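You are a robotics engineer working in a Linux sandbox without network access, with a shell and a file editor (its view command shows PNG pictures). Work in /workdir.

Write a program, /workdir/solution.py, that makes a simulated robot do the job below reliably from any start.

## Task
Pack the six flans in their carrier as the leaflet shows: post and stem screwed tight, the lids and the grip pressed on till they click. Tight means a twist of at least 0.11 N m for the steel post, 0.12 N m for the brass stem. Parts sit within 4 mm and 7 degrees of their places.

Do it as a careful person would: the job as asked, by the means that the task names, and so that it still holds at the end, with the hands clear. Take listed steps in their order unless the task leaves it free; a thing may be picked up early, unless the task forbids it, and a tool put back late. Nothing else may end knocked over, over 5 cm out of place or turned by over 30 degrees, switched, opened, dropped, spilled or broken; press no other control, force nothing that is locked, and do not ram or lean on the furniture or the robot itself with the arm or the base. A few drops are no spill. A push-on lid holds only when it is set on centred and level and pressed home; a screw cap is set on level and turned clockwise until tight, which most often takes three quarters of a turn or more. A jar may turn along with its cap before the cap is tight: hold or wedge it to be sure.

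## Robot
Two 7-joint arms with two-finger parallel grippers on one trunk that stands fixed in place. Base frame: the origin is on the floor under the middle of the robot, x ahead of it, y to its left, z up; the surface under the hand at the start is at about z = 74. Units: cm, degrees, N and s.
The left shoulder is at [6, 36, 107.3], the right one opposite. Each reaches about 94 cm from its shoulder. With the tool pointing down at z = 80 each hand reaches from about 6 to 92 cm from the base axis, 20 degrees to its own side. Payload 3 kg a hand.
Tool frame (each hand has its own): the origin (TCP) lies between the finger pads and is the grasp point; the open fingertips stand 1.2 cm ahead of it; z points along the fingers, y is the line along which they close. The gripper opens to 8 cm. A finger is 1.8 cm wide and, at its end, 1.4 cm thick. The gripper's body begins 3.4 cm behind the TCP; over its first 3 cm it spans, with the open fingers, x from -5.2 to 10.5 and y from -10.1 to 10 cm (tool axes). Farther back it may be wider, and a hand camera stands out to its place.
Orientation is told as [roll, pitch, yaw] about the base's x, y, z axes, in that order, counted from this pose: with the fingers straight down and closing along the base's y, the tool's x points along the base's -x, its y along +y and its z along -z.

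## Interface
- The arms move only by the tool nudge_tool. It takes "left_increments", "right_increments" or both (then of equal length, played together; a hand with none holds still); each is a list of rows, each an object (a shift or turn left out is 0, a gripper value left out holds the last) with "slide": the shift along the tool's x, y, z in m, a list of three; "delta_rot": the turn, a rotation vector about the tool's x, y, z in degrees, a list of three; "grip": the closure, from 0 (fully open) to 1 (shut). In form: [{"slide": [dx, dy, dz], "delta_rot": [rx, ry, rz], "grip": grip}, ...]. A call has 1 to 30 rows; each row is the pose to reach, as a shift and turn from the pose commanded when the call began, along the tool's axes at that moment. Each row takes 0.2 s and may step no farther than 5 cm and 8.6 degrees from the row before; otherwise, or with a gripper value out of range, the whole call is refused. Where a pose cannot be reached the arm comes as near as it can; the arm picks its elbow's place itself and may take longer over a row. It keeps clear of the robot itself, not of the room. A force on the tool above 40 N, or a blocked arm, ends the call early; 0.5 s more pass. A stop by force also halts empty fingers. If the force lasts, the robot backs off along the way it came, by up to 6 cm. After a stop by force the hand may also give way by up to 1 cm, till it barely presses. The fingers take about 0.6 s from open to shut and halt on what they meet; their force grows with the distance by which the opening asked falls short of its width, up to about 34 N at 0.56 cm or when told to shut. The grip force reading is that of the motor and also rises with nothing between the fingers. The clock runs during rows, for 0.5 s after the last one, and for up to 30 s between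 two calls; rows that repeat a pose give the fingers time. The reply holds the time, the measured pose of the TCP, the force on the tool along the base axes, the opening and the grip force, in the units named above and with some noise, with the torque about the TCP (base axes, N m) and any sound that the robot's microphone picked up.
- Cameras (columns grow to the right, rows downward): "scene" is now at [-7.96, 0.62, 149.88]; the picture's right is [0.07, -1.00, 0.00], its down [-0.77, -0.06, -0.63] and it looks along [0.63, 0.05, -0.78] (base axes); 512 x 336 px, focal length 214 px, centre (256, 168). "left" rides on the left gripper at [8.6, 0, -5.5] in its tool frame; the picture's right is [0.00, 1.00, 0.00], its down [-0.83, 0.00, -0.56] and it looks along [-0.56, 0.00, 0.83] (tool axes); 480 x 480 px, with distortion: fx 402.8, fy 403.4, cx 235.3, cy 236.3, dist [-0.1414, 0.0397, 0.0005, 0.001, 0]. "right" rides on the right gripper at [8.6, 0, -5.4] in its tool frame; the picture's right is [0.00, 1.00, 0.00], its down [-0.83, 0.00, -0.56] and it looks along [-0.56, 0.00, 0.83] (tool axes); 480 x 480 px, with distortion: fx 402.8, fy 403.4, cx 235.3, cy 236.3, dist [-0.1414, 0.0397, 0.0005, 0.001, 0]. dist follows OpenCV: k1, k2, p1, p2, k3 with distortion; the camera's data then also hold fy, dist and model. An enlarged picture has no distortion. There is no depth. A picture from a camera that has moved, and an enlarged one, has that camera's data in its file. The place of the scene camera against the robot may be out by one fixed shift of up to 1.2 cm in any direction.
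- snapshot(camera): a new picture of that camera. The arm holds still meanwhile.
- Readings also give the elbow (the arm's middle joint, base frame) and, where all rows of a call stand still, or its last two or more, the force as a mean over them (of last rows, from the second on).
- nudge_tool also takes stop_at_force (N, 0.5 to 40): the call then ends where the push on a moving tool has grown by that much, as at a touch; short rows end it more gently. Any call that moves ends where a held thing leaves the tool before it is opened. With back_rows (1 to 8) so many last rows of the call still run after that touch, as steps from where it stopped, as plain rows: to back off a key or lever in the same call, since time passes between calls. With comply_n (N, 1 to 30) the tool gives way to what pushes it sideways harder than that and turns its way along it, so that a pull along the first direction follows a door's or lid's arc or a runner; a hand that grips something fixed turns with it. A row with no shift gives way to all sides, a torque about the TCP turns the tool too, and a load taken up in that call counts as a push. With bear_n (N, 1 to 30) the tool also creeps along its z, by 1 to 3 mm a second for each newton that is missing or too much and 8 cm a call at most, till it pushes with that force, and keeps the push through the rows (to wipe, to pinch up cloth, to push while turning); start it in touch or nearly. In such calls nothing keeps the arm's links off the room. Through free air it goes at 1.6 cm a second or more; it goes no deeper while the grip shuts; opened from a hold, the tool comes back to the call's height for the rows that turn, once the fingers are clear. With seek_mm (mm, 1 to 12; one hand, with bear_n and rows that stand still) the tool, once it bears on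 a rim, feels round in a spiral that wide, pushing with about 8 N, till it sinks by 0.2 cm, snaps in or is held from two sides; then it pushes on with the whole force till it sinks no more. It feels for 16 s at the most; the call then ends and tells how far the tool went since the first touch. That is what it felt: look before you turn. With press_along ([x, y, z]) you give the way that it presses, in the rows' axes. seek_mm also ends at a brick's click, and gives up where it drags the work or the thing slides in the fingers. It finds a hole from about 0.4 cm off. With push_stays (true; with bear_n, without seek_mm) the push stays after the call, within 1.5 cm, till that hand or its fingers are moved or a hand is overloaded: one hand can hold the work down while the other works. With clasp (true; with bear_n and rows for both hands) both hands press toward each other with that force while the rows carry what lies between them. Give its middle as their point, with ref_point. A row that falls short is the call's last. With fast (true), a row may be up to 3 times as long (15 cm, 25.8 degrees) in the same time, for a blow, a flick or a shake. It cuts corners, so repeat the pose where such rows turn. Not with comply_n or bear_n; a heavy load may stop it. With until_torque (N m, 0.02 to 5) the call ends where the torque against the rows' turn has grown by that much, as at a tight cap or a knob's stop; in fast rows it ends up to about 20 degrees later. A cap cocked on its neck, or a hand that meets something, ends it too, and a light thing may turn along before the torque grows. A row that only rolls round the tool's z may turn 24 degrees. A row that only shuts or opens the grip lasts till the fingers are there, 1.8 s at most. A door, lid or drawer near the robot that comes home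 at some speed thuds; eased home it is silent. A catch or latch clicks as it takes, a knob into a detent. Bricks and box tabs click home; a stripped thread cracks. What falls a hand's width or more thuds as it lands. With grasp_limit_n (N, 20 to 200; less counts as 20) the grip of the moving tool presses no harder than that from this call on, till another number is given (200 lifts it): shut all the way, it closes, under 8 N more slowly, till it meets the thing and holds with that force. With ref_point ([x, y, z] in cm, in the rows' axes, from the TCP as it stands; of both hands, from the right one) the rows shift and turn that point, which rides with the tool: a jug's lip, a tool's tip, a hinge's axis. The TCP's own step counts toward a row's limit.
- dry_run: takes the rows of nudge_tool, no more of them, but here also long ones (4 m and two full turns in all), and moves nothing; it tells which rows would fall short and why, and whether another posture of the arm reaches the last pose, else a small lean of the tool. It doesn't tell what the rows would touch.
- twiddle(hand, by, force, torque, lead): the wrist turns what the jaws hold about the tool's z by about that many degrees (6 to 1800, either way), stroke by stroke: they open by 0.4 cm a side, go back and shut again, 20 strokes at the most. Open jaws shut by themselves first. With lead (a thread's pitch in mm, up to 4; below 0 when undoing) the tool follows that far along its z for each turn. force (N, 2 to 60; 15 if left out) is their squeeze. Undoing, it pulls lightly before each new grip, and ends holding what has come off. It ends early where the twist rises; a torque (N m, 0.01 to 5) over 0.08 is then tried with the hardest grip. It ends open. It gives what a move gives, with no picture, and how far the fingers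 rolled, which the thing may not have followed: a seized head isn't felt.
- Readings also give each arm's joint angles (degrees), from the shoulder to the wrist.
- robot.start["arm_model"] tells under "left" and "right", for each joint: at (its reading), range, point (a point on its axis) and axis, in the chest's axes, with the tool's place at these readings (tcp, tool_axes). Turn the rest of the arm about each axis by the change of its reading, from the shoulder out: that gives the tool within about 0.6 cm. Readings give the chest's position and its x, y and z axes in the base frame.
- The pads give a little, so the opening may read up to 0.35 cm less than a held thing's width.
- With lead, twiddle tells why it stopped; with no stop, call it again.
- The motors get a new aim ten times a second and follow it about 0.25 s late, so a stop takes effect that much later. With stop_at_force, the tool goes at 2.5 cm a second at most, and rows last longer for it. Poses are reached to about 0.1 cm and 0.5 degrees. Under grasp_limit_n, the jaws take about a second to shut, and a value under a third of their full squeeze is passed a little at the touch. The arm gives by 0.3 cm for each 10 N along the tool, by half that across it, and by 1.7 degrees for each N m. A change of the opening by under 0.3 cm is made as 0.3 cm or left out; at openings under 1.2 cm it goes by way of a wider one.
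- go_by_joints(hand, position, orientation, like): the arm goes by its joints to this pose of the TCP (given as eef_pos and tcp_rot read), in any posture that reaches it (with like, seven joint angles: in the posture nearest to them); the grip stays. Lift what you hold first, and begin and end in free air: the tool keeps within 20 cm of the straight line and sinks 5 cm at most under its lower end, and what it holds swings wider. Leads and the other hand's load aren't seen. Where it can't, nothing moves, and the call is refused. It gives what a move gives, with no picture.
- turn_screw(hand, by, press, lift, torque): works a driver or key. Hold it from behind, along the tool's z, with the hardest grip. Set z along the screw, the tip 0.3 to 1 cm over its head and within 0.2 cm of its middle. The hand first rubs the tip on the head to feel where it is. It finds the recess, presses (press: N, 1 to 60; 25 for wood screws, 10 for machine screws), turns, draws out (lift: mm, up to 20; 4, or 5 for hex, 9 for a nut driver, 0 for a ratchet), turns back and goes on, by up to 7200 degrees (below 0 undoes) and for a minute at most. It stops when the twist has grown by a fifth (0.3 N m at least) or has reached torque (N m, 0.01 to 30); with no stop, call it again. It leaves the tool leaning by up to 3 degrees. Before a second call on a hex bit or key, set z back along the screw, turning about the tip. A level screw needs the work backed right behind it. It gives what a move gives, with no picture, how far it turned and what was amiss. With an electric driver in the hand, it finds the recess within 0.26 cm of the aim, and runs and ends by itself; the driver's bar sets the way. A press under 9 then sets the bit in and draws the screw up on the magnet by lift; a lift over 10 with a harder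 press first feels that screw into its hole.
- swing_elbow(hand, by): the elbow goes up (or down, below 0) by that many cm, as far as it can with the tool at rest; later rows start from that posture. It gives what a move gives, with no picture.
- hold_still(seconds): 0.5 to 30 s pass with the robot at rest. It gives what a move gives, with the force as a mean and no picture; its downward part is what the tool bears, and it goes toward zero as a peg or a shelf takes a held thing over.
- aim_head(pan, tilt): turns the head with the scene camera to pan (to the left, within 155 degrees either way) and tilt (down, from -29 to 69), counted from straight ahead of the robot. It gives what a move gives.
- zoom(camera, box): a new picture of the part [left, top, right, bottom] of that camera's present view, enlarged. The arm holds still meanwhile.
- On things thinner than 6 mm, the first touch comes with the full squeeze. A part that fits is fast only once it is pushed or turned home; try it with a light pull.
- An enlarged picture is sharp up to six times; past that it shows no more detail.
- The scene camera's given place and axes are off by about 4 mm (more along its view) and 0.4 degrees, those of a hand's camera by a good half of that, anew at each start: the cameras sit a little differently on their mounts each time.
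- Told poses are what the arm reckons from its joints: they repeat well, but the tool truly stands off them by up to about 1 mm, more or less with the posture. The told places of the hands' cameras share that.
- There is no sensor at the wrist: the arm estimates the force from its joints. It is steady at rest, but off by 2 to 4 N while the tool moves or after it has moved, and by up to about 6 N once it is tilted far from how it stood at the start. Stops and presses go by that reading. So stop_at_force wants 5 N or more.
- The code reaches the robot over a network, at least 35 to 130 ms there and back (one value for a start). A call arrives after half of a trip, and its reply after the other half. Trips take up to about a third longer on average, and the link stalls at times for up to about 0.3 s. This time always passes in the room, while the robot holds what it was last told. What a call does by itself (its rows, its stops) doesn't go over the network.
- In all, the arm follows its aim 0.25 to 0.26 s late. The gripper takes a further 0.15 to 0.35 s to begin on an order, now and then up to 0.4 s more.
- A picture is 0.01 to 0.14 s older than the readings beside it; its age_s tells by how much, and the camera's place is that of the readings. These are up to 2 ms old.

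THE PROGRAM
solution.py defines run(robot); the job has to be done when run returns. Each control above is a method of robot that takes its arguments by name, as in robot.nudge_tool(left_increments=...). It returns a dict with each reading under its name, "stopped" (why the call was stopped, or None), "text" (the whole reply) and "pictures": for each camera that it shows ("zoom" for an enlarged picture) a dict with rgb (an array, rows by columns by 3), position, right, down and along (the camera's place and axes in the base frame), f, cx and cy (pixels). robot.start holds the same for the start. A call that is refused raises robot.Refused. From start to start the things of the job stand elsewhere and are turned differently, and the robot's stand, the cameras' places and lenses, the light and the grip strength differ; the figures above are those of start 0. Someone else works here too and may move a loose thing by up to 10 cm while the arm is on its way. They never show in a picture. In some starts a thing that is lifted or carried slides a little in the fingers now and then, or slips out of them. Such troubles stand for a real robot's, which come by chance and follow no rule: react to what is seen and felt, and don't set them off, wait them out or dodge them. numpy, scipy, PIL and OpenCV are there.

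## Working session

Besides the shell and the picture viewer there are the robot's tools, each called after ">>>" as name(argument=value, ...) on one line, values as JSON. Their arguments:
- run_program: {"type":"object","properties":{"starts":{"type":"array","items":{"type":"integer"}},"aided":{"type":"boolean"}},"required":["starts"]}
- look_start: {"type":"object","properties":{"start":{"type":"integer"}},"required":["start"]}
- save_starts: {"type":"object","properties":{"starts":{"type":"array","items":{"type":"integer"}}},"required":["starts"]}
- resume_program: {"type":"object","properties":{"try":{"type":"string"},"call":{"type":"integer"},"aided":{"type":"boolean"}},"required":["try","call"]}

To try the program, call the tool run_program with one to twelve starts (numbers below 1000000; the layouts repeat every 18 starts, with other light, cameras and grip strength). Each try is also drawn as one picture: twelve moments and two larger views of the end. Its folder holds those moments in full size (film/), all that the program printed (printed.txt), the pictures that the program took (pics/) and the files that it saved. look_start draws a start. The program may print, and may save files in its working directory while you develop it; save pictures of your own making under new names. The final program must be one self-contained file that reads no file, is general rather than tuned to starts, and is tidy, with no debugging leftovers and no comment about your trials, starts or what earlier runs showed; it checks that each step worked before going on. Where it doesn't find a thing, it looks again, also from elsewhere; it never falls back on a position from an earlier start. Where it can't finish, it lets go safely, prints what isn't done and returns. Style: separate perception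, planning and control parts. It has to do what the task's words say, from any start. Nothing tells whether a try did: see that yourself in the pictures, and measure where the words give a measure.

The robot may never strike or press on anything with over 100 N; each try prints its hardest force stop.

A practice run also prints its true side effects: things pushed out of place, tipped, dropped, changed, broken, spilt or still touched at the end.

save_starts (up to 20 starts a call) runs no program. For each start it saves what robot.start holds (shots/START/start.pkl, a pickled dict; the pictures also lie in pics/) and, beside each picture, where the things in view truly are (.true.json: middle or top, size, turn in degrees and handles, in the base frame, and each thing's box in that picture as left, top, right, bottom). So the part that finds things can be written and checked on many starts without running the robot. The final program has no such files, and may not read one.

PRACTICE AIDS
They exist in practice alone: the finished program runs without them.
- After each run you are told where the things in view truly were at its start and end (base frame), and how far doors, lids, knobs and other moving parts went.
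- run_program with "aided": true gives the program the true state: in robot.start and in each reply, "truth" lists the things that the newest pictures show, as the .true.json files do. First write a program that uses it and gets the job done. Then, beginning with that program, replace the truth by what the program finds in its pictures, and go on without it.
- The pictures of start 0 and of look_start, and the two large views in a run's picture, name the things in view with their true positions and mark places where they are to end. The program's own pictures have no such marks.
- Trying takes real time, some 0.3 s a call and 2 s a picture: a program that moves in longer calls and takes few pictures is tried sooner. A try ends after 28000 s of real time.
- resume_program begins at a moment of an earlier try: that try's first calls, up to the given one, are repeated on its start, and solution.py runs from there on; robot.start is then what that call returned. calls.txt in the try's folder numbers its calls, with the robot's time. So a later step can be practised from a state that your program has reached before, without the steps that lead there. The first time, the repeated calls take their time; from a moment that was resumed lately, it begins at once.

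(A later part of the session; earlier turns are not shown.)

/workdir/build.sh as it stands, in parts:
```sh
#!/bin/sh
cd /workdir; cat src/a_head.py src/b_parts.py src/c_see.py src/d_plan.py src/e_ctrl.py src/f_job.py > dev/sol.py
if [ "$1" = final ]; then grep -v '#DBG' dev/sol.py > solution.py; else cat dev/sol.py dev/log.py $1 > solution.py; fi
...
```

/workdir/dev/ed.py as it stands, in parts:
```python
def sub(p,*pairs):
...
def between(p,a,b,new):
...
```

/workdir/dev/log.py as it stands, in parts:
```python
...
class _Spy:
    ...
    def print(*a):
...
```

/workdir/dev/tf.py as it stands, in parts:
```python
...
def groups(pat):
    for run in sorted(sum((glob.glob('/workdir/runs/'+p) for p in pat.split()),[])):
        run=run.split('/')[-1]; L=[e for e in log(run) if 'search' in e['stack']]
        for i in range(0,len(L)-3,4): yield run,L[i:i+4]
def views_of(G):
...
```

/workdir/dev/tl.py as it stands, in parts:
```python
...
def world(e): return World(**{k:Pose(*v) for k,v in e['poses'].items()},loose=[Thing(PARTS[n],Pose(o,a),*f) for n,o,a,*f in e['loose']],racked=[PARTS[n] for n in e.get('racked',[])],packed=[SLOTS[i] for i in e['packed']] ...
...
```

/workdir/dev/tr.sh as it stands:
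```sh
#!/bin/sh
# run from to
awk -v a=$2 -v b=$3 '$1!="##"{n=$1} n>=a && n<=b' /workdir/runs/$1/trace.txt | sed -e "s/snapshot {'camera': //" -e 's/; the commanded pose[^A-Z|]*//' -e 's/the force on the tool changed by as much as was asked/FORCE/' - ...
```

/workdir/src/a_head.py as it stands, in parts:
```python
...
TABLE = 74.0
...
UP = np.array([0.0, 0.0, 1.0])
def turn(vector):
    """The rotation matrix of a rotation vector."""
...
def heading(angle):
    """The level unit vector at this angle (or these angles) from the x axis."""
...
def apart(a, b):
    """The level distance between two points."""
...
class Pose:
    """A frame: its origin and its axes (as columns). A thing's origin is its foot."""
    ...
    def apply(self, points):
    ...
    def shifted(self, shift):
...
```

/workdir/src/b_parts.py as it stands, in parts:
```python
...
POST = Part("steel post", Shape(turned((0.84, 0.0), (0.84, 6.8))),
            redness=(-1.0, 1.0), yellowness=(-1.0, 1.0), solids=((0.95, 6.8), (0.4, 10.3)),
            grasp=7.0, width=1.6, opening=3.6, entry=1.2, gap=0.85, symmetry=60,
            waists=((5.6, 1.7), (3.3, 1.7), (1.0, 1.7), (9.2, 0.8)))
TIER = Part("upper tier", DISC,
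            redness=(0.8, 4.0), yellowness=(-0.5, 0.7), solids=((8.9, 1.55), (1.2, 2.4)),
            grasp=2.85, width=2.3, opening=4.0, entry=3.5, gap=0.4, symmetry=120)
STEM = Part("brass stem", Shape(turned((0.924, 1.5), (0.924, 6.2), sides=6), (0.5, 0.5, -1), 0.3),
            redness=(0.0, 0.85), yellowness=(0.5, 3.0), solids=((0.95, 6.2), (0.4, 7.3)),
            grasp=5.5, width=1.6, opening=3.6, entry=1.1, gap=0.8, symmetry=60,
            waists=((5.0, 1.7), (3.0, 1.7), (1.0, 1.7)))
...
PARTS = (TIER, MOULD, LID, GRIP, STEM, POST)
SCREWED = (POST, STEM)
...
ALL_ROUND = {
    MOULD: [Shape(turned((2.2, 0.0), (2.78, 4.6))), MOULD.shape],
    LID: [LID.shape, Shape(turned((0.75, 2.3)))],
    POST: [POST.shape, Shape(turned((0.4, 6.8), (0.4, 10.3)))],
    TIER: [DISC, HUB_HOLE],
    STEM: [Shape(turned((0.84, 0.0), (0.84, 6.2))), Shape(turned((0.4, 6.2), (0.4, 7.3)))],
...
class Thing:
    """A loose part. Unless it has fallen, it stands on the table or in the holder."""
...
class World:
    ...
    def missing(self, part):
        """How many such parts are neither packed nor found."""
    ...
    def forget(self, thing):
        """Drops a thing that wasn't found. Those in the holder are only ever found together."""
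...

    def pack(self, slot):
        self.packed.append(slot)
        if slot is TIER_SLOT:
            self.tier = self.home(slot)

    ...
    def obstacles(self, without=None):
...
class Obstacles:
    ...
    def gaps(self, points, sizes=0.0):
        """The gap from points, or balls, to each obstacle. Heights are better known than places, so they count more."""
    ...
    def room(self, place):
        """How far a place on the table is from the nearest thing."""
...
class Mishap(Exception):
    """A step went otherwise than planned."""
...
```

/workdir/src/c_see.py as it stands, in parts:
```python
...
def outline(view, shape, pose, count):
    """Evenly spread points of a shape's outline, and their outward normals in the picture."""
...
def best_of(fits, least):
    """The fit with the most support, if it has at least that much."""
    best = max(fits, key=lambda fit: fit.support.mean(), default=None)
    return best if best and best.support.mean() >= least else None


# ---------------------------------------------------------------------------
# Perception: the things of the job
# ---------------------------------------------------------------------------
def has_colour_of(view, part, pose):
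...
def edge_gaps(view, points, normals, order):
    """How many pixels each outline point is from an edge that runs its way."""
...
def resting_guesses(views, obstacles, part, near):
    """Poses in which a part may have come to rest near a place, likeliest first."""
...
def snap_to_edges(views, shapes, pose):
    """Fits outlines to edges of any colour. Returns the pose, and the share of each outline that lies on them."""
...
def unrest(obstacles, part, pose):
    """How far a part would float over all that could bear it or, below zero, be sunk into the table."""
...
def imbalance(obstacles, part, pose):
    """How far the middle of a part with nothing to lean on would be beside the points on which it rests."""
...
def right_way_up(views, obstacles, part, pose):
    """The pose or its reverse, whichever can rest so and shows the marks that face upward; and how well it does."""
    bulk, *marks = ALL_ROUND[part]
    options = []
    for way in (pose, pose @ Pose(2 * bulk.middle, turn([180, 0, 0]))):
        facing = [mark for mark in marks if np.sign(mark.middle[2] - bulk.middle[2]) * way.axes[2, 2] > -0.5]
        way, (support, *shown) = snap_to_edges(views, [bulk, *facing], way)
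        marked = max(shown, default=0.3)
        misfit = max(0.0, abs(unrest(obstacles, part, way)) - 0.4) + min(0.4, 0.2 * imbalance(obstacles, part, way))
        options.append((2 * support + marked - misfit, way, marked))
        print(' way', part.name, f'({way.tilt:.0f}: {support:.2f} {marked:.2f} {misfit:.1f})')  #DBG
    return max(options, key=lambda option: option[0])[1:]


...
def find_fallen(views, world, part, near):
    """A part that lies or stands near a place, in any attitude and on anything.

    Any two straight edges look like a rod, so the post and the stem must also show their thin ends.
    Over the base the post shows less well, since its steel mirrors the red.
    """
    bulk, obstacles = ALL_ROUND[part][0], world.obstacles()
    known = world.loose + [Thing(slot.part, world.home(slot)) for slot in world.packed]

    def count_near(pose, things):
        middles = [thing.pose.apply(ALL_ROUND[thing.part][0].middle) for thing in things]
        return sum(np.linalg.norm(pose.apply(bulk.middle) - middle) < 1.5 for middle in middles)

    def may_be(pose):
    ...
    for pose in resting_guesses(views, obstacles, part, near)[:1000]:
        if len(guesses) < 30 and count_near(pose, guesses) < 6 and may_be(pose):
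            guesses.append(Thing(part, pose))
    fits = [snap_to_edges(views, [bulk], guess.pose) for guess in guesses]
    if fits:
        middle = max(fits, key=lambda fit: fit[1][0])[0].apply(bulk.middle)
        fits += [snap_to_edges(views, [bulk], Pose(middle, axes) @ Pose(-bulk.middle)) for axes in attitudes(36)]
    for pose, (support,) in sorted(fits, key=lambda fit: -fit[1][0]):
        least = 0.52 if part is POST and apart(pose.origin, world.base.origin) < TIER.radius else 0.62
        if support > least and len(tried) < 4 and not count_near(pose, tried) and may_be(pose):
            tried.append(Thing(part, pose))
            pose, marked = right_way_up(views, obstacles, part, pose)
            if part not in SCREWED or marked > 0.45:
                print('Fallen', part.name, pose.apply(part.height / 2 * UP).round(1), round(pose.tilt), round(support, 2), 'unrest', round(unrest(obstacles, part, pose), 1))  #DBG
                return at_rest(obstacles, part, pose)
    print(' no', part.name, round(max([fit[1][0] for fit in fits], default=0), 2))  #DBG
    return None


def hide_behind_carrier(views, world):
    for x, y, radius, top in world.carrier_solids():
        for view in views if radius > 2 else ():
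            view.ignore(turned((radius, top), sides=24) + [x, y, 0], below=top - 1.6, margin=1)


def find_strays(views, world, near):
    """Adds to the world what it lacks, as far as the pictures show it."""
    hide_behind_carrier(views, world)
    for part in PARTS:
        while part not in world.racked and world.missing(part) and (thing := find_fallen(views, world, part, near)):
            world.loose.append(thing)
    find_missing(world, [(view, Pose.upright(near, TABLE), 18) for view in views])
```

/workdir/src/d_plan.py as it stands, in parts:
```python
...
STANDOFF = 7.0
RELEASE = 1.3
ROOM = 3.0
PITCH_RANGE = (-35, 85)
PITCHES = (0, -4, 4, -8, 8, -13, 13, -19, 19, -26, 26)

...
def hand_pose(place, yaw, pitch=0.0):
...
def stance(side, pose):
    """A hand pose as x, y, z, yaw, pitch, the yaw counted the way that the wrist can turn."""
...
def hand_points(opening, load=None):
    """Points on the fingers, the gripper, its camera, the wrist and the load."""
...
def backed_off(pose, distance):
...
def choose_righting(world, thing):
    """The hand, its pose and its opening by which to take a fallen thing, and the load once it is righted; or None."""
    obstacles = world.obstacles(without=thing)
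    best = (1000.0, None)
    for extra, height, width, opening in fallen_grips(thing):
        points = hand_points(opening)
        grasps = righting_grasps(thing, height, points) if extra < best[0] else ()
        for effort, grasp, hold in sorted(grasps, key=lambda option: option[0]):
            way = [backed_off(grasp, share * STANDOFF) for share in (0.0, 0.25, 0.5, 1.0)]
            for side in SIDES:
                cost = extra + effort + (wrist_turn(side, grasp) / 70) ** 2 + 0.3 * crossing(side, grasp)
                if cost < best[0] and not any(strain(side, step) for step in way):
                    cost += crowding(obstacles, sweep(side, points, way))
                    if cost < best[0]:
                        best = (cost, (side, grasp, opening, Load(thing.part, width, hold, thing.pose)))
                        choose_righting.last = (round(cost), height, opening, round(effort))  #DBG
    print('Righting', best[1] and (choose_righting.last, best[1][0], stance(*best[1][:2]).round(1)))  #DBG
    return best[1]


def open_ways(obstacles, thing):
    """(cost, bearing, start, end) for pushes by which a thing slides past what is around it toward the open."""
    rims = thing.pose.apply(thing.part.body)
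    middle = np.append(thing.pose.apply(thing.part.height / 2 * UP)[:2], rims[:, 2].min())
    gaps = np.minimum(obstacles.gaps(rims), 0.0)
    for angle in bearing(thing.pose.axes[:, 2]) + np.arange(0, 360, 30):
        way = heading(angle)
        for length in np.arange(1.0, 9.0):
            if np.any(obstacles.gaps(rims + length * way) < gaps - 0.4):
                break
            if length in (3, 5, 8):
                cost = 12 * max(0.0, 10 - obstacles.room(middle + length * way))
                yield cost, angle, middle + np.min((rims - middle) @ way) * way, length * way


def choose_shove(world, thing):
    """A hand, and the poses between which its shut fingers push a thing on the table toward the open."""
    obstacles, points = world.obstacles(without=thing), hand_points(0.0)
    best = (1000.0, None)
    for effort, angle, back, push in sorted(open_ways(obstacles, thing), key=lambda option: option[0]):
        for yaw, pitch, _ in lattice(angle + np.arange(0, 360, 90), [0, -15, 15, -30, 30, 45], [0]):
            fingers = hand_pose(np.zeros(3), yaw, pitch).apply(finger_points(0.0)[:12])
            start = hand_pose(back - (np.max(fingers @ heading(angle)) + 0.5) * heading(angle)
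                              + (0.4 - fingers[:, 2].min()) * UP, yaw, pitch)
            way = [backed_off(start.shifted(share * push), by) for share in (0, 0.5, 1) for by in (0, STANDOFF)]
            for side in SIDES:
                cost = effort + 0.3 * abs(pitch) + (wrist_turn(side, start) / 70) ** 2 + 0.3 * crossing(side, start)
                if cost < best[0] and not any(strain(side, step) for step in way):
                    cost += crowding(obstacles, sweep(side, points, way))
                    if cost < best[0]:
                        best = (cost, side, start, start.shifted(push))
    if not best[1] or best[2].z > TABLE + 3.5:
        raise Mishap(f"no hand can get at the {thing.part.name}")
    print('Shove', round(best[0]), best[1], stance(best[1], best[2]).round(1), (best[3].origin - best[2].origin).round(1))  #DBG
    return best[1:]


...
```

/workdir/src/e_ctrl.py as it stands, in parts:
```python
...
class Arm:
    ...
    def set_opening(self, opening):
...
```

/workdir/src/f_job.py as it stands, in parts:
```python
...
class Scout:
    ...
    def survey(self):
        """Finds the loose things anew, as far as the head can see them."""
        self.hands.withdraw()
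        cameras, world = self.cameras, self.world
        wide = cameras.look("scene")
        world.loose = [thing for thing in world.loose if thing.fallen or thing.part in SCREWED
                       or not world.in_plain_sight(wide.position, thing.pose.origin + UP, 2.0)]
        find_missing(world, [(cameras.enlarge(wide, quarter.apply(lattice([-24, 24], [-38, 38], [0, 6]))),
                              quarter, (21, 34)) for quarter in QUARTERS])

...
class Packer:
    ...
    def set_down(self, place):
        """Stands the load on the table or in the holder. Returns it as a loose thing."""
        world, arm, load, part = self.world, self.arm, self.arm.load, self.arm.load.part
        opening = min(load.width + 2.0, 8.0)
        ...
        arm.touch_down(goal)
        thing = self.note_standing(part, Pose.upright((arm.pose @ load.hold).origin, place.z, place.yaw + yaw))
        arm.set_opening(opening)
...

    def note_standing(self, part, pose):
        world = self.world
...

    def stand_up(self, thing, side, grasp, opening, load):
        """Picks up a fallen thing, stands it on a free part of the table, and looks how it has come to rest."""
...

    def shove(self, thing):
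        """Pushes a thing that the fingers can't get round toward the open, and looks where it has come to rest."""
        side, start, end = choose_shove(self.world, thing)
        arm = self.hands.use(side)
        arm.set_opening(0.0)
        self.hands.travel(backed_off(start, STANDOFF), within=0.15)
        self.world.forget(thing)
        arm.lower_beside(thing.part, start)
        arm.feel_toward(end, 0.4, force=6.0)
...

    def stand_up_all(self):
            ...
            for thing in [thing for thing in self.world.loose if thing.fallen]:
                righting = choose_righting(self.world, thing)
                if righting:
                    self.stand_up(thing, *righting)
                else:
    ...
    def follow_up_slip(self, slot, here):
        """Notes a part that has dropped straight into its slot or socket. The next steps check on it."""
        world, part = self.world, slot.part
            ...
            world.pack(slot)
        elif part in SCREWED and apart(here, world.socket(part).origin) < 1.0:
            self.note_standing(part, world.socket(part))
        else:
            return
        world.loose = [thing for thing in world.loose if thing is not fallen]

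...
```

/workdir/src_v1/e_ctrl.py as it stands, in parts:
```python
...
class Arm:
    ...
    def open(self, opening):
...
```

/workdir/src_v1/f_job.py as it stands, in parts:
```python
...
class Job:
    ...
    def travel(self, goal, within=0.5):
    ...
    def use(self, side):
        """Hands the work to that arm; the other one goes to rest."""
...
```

```bash
cd /workdir && cat > dev/t25.py <<'E'
exec(open('dev/tf.py').read())
for run,G in groups('033_start172'):
    e=G[-1]
    if e['n']!=477: continue
    w=world(e); V=views_of(G); hide_behind_carrier(V,w); ob=w.obstacles(); c=np.array([79.2,-19.4,76.8])
    gs=resting_guesses(V,ob,STEM,e['place'])
    print([(i,round(g.tilt),[int(has_colour_of(v,STEM,g)) for v in V]) for i,g in enumerate(gs[:1000]) if np.linalg.norm(g.apply(3.65*UP)-c)<1.5][:8])
    q,s=snap_to_edges(V,ALL_ROUND[STEM],Pose(c,turn([0,90,0]))@Pose(-3.65*UP)); print(s,q.apply(3.65*UP),q.tilt)
    print(find_fallen(V,w,STEM,e['place']))
E
python dev/t25.py; ./dev/tr.sh 033_start160 209 216 150;  ./dev/tr.sh 033_start164 214 218 170
```

```text
[(0, 90, [1, 1, 1, 1]), (1, 105, [1, 1, 1, 1]), (2, 90, [1, 1, 1, 1]), (3, 75, [1, 1, 1, 1]), (4, 90, [1, 1, 1, 1]), (5, 75, [1, 1, 1, 1]), (6, 75, [1, 1, 1, 1]), (7, 90, [1, 1, 1, 1])]
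[0.81 0.39] [ 79.15 -19.5   76.96] 93.59407697561593
 way brass stem (83: 0.78 0.21 0.5)
 way brass stem (94: 0.81 0.39 0.0)
 no brass stem 0.84
None
209 t353.1 zoom {'camera': 'scene','box': [243,113,402,177]}
## Righting None
## Shove 303 right [ 86.2 -8.8 75.9 158.5 30. ] [-2.8 1.1 0. ]
210 t357.4 n R 1g p[45.15,-52.14,102.98] r[0.1,0.0,0.1] F[0.1,1.0,0.8] w0.0
211 t364.2 n R 30 p[82.92,-7.48,85.38] r[-0.1,30.1,158.4] F[2.2,-1.9,-1.5] w0.0
212 t365.1 n R 1 p[82.92,-7.6,81.97] r[0.3,30.3,159.1] F[-0.5,-2.7,-2.0] w0.0
213 t369.0 n {saf6.0} R 15 p[86.07,-8.76,75.97] r[-0.1,29.9,158.4] F[0.3,-0.9,-0.4] w0.0 | stopped in row 15: FORCEHELD post [4.19 0.29 1.06] tilt90
214 t371.5 n {saf6.0} R 8 p[83.56,-7.69,76.04] r[-0.1,29.9,158.4] F[0.3,-1.5,2.7] w0.0 | stopped in row 8: FORCEHELD post [ 2.32 0.36 -0.09] tilt90
215 t373.1 n R 4 p[80.32,-6.48,82.02] r[-0.1,29.9,158.4] F[0.0,-0.7,-1.1] w0.0
216 t374.5 n R 1g p[80.32,-6.48,82.01] r[-0.1,29.9,158.4] F[-0.2,-0.7,-1.0] w7.98
214 t387.8 zoom {'camera': 'scene','box': [239,97,442,179]}
## Righting ((563,1.0,4.1,120),'right',array([ 73.9, -7.4, 76. , 90.1,-10. ]))
215 t392.4 n R 1g p[44.97,-51.99,103.03] r[0.1,0.2,-0.1] F[0.7,-1.8,2.5] w4.1
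216 t397.6 n R 23 p[73.89,-8.6,82.96] r[0.0,-10.0,90.2] F[0.4,-0.8,0.9] w4.1
217 t401.3 n {saf6.0} R 15 p[73.89,-7.6,77.4] r[-0.4,-9.6,90.1] F[0.8,0.2,1.4] w4.1 | stopped in row 15: FORCE
## Setback: the fingers met something on their way to the steel post.
218 t402.5 n R 1g p[73.9,-7.61,77.49] r[-0.4,-9.9,90.1] F[0.5,0.5,2.2] w5.29
```

```bash
cd /workdir && sed -i "s|        run=run.split('/')\[-1\]; L=|        if not glob.glob(run+'/log.pkl'): continue\n        run=run.split('/')[-1]; L=|" dev/tf.py && ls runs/*/log.pkl | cut -d/ -f2 | cut -c1-3 | uniq -c | tr '\n' ' '; python dev/t24.py '033* 02[3-8]*' > /tmp/o.txt; grep true /tmp/o.txt | cut -c1-120; grep -v true /tmp/o.txt | awk '{print $8,$9,$10,$11,$12}' | sort -r | head -6
```

```text
      3 010      12 011       3 012      10 013      12 014       4 015       4 016       6 018       6 019       6 020       6 021       3 023      12 029       8 033 033/161 171 post tilt0 z79.1 in=0 sock [0.15 0.17] 2.2 t13 | true [0.56 0.62] bulk [0.6]
033/161 185 post tilt0 z79.1 in=0 sock [0.16 0.2 ] 3.2 t19 | true [0.61 0.53] bulk [0.64]
033/161 194 post tilt0 z79.1 in=0 sock [0.13 0.14] 1.0 t5 | true [0.62 0.66] bulk [0.59]
033/162 255 post tilt0 z79.1 in=0 sock [0.04 0.02] 4.9 t30 | true [0.7  0.77] bulk [0.73]
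033/162 475 stem tilt0 z78.1 in=1 sock [0.53 0.6 ] 0.2 t3 | true [0.5  0.58] bulk [0.56]
033/163 177 post tilt0 z79.6 in=1 sock [0.35 0.62] 0.1 t1 | true [0.34 0.61] bulk [0.38]
033/163 518 stem tilt0 z77.6 in=0 sock [0.1  0.12] 3.7 t18 | true [0.69 0.56] bulk [0.74]
033/164 318 post tilt0 z79.1 in=0 sock [0. 0.] 0.0 t0 | true [0.68 0.72] bulk [0.65]
033/164 536 stem tilt0 z77.6 in=0 sock [0.12 0.17] 1.8 t12 | true [0.65 0.6 ] bulk [0.74]
033/165 176 post tilt0 z79.6 in=1 sock [0.43 0.71] 0.1 t1 | true [0.43 0.7 ] bulk [0.49]
033/165 190 post tilt0 z79.6 in=1 sock [0.42 0.69] 0.1 t1 | true [0.43 0.73] bulk [0.45]
033/165 199 post tilt0 z79.6 in=1 sock [0.33 0.7 ] 0.1 t1 | true [0.34 0.69] bulk [0.38]
033/166 297 post tilt0 z79.1 in=0 sock [0.16 0.18] 5.4 t30 | true [0.73 0.78] bulk [0.73]
033/166 597 stem tilt0 z77.6 in=0 sock [0.1  0.07] 0.4 t4 | true [0.68 0.53] bulk [0.8]
033/172 258 post tilt0 z79.1 in=0 sock [0.1  0.12] 1.1 t6 | true [0.55 0.59] bulk [0.56]
033/172 267 post tilt0 z79.1 in=0 sock [0.16 0.14] 1.8 t13 | true [0.72 0.62] bulk [0.71]
[0.23 0.18] 5.6 t54 
[0.22 0.2 ] 2.2 t9
[0.2 0.31] 2.8 t12 
[0.19 0.2 ] 3.5 t26
[0.19 0.19] 1.3 t11 
[0.19 0.05] 1.1 t8 
```

```bash
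cd /workdir && python - <<'E'
import sys; sys.path.insert(0,'dev')
from ed import *
sub('src/b_parts.py',('''    def pack(self, slot):
''','''    def put(self, part, pose):
        """Notes a part that stands on the table or in its socket. Returns it as a thing."""
        self.loose.append(Thing(part, pose))
        if part in SCREWED and apart(pose.origin, self.socket(part).origin) < 1.0:
            self.racked.append(part)
        return self.loose[-1]

    def pack(self, slot):
'''))
sub('src/c_see.py',
('''    Any two straight edges look like a rod, so the post and the stem must also show their thin ends.
    Over the base the post shows less well, since its steel mirrors the red.
''','''    Any two straight edges look like a rod, so the post and the stem must also show their thin ends.
    The post's bulk shows less well than that of the others, since its steel mirrors what is around it.
'''),
('''        least = 0.52 if part is POST and apart(pose.origin, world.base.origin) < TIER.radius else 0.62
        if support > least and''','''        if support > (0.52 if part is POST else 0.62) and'''),
('if part not in SCREWED or marked > 0.45:','if part not in SCREWED or support + 2 * marked > 1.55:'),
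('''def hide_behind_carrier(''','''def is_in_socket(views, world, part):
    """Whether the post or the stem shows in its socket of the holder."""
    socket = world.socket(part)
    pose, shown = snap_to_edges(views, ALL_ROUND[part], socket)
    return shown.sum() > 0.75 and pose.tilt < 15 and apart(pose.apply(part.grasp * UP), socket.origin) < 0.8


def hide_behind_carrier('''),
('''    for part in PARTS:
        while part not in world.racked and world.missing(part) and (thing := find_fallen(views, world, part, near)):
''','''    for part in [part for part in PARTS if part not in world.racked]:
        if part in SCREWED and world.missing(part) and is_in_socket(views, world, part):
            world.put(part, world.socket(part))
        while world.missing(part) and (thing := find_fallen(views, world, part, near)):
'''),
("""        print(' way', part.name, f'({way.tilt:.0f}: {support:.2f} {marked:.2f} {misfit:.1f})')  #DBG
""",""),
('''            if part not in SCREWED or support + 2''','''            print(' way', part.name, pose, support, marked)  #DBG
            if part not in SCREWED or support + 2'''))
between('src/f_job.py','    def note_standing(','    def stand_up(','')
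sub('src/f_job.py',('thing = self.note_standing(part,','thing = world.put(part,'),
('''"""Notes a part that has dropped straight into its slot or socket. The''','''"""Notes a part that has dropped straight into its slot. The'''),
('''        elif part in SCREWED and apart(here, world.socket(part).origin) < 1.0:
            self.note_standing(part, world.socket(part))
        else:
            return
        world.loose = [thing''','''            world.loose = [thing'''),
('''        side, start, end = choose_shove(self.world, thing)
        arm = self.hands.use(side)
        arm.set_opening(0.0)
        self.hands.travel(backed_off(start, STANDOFF), within=0.15)
        self.world.forget(thing)
''','''        _, push = choose_shove(self.world, thing)
        if not push:
            self.world.forget(thing)
            raise Mishap(f"no hand can get at the {thing.part.name}")
        side, start, end = push
        arm = self.hands.use(side)
        arm.set_opening(0.0)
        self.hands.travel(backed_off(start, STANDOFF), within=0.15)
        self.world.forget(thing)
'''),
('''                righting = choose_righting(self.world, thing)
                if righting:
''','''                cost, righting = choose_righting(self.world, thing)
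                if cost < choose_shove(self.world, thing)[0]:
'''))
sub('src/d_plan.py',
('ROOM = 3.0\n','ROOM = 3.0\nHOPELESS = 1000.0   # the cost of a plan that isn\'t worth trying\n'),
('''    """The hand, its pose and its opening by which to take a fallen thing, and the load once it is righted; or None."""
    obstacles = world.obstacles(without=thing)
    best = (1000.0, None)''','''    """The cost and the plan for taking a fallen thing: a hand, its pose and opening, and the load once righted."""
    obstacles = world.obstacles(without=thing)
    best = (HOPELESS, None)'''),
('''#DBG
    return best[1]


def open_ways''','''#DBG
    return best


def open_ways'''),
('''    """(cost, bearing, start, end) for pushes''','''    """(cost, bearing, start, shift) for pushes'''),
('''                cost = 12 * max(0.0, 10 - obstacles.room(middle + length * way))
                yield cost, angle, middle + np.min((rims - middle) @ way) * way, length * way''',
'''                cost = 200 + 12 * max(0.0, 10 - obstacles.room(middle + length * way))
                yield cost, angle, middle + (np.min((rims - middle) @ way) - 0.5) * way, (length + 1) * way'''),
('''    """A hand, and the poses between which its shut fingers push a thing on the table toward the open."""
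    obstacles, points = world.obstacles(without=thing), hand_points(0.0)
    best = (1000.0, None)
    for effort, angle, back, push in sorted(open_ways(obstacles, thing), key=lambda option: option[0]):''',
'''    """The cost and the plan for pushing a thing along the table: a hand, and the poses between which it moves."""
    obstacles, points = world.obstacles(without=thing), hand_points(0.0)
    ways = open_ways(obstacles, thing) if thing.pose.apply(thing.part.body)[:, 2].min() < TABLE + 2.4 else ()
    best = (HOPELESS, None)
    for effort, angle, back, push in sorted(ways, key=lambda option: option[0]):'''),
('''            start = hand_pose(back - (np.max(fingers @ heading(angle)) + 0.5) * heading(angle)
                              + (0.4 - fingers[:, 2].min()) * UP, yaw, pitch)''',
'''            offset = (0.55 - fingers[:, 2].min()) * UP - np.max(fingers @ heading(angle)) * heading(angle)
            start = hand_pose(back + offset, yaw, pitch)'''),
('''best = (cost, side, start, start.shifted(push))
    if not best[1] or best[2].z > TABLE + 3.5:
        raise Mishap(f"no hand can get at the {thing.part.name}")
    print('Shove', round(best[0]), best[1], stance(best[1], best[2]).round(1), (best[3].origin - best[2].origin).round(1))  #DBG
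    return best[1:]''','''best = (cost, (side, start, start.shifted(push)))
    return best'''))
sub('src/f_job.py',('''        side, start, end = push
''','''        side, start, end = push
        print('Shove', round(_), side, stance(side, start).round(1), (end.origin - start.origin).round(1))  #DBG
'''))
E
./build.sh dev/inject2.py; cat > dev/t26.py <<'E'
exec(open('dev/tf.py').read())
rec=[]
def out(*a):
    if a[0]==' way': rec.append(a[2:])
sol.print=out
for run,G in groups(sys.argv[1]):
    e=G[-1]
    try: w0=world(e)
    except Exception: continue
    T={t['name']:t for g in G for t in g['truth']}
    for p in (POST,STEM):
        if not w0.missing(p) or p in w0.racked or 'racked' not in e or e.get('place') is None: continue
        w=world(e); V=views_of(G); hide_behind_carrier(V,w); rec.clear()
        t=T.get(p.name); near=t and np.abs(np.subtract(t['centre'],e['place']))[:2].max()<17
        if is_in_socket(V,w,p): print(run[:3],run[-3:],e['n'],p.name[-4:],'socket',t and t['centre'][2],flush=True); continue
        f=find_fallen(V,w,p,e['place'])
        ok=lambda q: bool(t) and np.linalg.norm(q.apply(p.height/2*UP)-t['centre'])<0.9
        res='OK' if f and ok(f.pose) else 'FALSE' if f else 'MISS' if near else 'none'
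        print(run[:3],run[-3:],e['n'],p.name[-4:],res,*[f"{'T' if ok(q) else 'f'}({s:.2f} {m:.2f})" for q,s,m in rec],flush=True)
E
export OMP_NUM_THREADS=1; (timeout 570 python dev/t26.py '033*' > /tmp/p1.txt 2>&1 &  timeout 570 python dev/t26.py '02[0-3]* 019*' > /tmp/p2.txt 2>&1; wait); cat /tmp/p1.txt /tmp/p2.txt | awk '{print $5}' | sort | uniq -c; cat /tmp/p1.txt /tmp/p2.txt | grep -v "none$" | grep -v "OK T(0.[6-9]. 0.[6-9].)$" | cut -c1-100
```

```text
      4 FALSE
      6 MISS
     65 OK
     32 none
      7 socket
033 160 203 post OK T(0.64 0.48)
033 160 225 post OK T(0.73 0.52)
033 160 240 post OK T(0.78 0.52)
033 160 255 post MISS f(0.77 0.08)
033 160 309 post OK T(0.76 0.55)
033 161 185 post MISS
033 161 194 post FALSE f(0.64 0.48)
033 162 228 post OK T(0.80 0.58)
033 162 475 stem socket 78.1
033 163 177 post socket 79.6
033 163 433 stem OK T(0.83 0.43)
033 163 451 stem OK T(0.78 0.44)
033 163 460 stem MISS T(0.88 0.30)
033 163 469 stem none T(0.89 0.20)
033 163 478 stem OK T(0.85 0.38)
033 163 518 stem OK T(0.78 0.55)
033 164 204 post OK T(0.73 0.57)
033 164 249 post OK T(0.83 0.57)
033 165 176 post socket 79.6
033 165 190 post socket 79.6
033 165 199 post socket 79.6
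033 165 208 post socket 79.6
033 165 217 post socket 79.6
033 165 263 post FALSE f(0.53 0.57)
033 165 327 post none f(0.54 0.42)
033 165 336 post FALSE f(0.53 0.54)
033 165 345 post none f(0.54 0.45)
033 166 497 stem OK T(0.84 0.48)
033 166 522 stem OK T(0.88 0.55)
033 166 540 stem OK T(0.89 0.49)
033 166 559 stem OK T(0.92 0.48)
033 166 578 stem OK T(0.91 0.46)
033 166 597 stem OK T(0.80 0.53)
033 172 203 post OK T(0.72 0.57)
033 172 228 post OK T(0.72 0.58)
019 t33 228 post OK T(0.82 0.55)
019 t33 248 post OK T(0.86 0.55)
019 t33 591 stem OK T(0.79 0.52)
019 t33 694 stem OK T(0.88 0.58)
019 t36 175 post OK T(0.58 0.68)
019 t36 193 post OK T(0.53 0.61)
020 t22 548 stem OK T(0.89 0.48)
020 t29 471 stem OK T(0.86 0.45)
020 t33 469 stem OK T(0.74 0.43)
020 t33 487 stem MISS T(0.69 0.39)
020 t33 496 stem MISS T(0.76 0.18)
020 t33 524 stem OK T(0.90 0.55)
020 t35 302 post OK T(0.76 0.51)
020 t35 333 post OK T(0.64 0.56)
020 t35 352 post none f(0.54 0.38)
020 t35 379 post FALSE f(0.65 0.32) f(0.57 0.58)
020 t36 178 post OK T(0.55 0.65)
021 t26 203 post OK T(0.76 0.49)
021 t26 416 stem OK T(0.85 0.45)
021 t26 430 stem MISS T(0.91 0.30)
021 t26 439 stem OK T(0.83 0.45)
021 t26 448 stem OK T(0.83 0.54)
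021 t26 467 stem OK T(0.75 0.56)
021 t35 389 stem OK T(0.86 0.47)
021 t35 414 stem OK T(0.84 0.54)
021 t37 173 post OK T(0.53 0.67)
```

```bash
cd /workdir && cat > dev/t27.py <<'E'
exec(open('dev/tf.py').read())
sol.print=lambda *a:None
want={('033_start161',194),('033_start165',263),('033_start165',336),('020_start35',379),('033_start160',203),('033_start161',171),('019_start36',193),('021_start37',173),('020_start36',178)}
for run,G in groups(' '.join({r for r,_ in want})):
    e=G[-1]
    if (run,e['n']) not in want: continue
    w=world(e); V=views_of(G); hide_behind_carrier(V,w); ob=w.obstacles()
    f=find_fallen(V,w,POST,e['place']); p=f.pose; g=ob.gaps(p.apply(POST.body))
    per=[np.mean(edge_gaps(v,p.apply(r),n,1)<1.5).round(2) for v in V for r,n in [outline(v,POST.shape,p,48)]]
    vis_=[np.mean(edge_gaps(v,p.apply(r),n,1)<999).round(1) for v in V for r,n in [outline(v,POST.shape,p,48)]]
    print(run,e['n'],p.apply(5.15*UP).round(1),round(p.tilt),'unrest',round(unrest(ob,POST,p),1),'imb',round(imbalance(ob,POST,p),1),'leaf',g[-2].round(1),'cyl',g[:-2].min().round(1),np.array(per),np.array(vis_))
E
python dev/t27.py
```

```text
019_start36 193 [59.1  1.  80.4] 1 unrest 0.0 imb 0.0 leaf 19.1 cyl 0.0 [0.27 0.42 0.42 0.58] [1.  0.7 0.8 1. ]
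020_start35 379 [ 81.2 -17.4  75.1] 88 unrest 0.0 imb 0.0 leaf 0.3 cyl 0.2 [0.6  0.6  0.44 0.5 ] [1. 1. 1. 1.]
020_start36 178 [58.6  1.2 80.3] 0 unrest 0.0 imb 0.0 leaf 19.5 cyl -0.1 [0.44 0.29 0.38 0.67] [1.  0.8 0.9 1. ]
021_start37 173 [ 61.2 -11.4  80.3] 0 unrest 0.0 imb 0.0 leaf 15.8 cyl -0.2 [0.52 0.48 0.56 0.52] [1.  1.  1.  0.6]
033_start160 203 [82.4 -7.3 75. ] 89 unrest 0.0 imb 0.0 leaf 3.0 cyl 1.3 [0.71 0.21 0.5  0.77] [1. 1. 1. 1.]
033_start161 171 [ 71.3 -16.2  79.2] 0 unrest 0.0 imb 0.0 leaf 9.8 cyl 1.7 [0.62 0.54 0.46 0.56] [1. 1. 1. 1.]
033_start161 194 [ 80.1 -16.9  76.7] 72 unrest 0.0 imb 0.0 leaf 2.5 cyl -0.9 [0.46 0.31 0.48 0.52] [1. 1. 1. 1.]
033_start165 263 [81.9 10.8 75. ] 89 unrest 0.0 imb 0.0 leaf -2.0 cyl 3.0 [0.46 0.23 0.42 0.4 ] [1. 1. 1. 1.]
033_start165 336 [75.9 63.2 74.9] 89 unrest -0.0 imb 0.0 leaf 43.9 cyl 27.6 [0.   0.06 0.27 0.1 ] [0.  0.4 1.  1. ]
```

```bash
cd /workdir && ls && wc -l src/*.py && cat build.sh && grep -n "0.52" -n src/*.py
```

```text
build.sh
dev
pics
runs
shots
solution.py
solution_030.py
solution_032.py
src
src_v1
src_v2
src_v3a
src_v3b
src_v3c
start0
  108 src/a_head.py
  279 src/b_parts.py
  528 src/c_see.py
  449 src/d_plan.py
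  227 src/e_ctrl.py
  475 src/f_job.py
 2066 total
#!/bin/sh
cd /workdir; cat src/a_head.py src/b_parts.py src/c_see.py src/d_plan.py src/e_ctrl.py src/f_job.py > dev/sol.py
if [ "$1" = final ]; then grep -v '#DBG' dev/sol.py > solution.py; else cat dev/sol.py dev/log.py $1 > solution.py; fi
python -c "import ast;ast.parse(open('solution.py').read())"
src/c_see.py:494:        if support > (0.52 if part is POST else 0.62) and len(tried) < 4 and not count_near(pose, tried) and may_be(pose):
```

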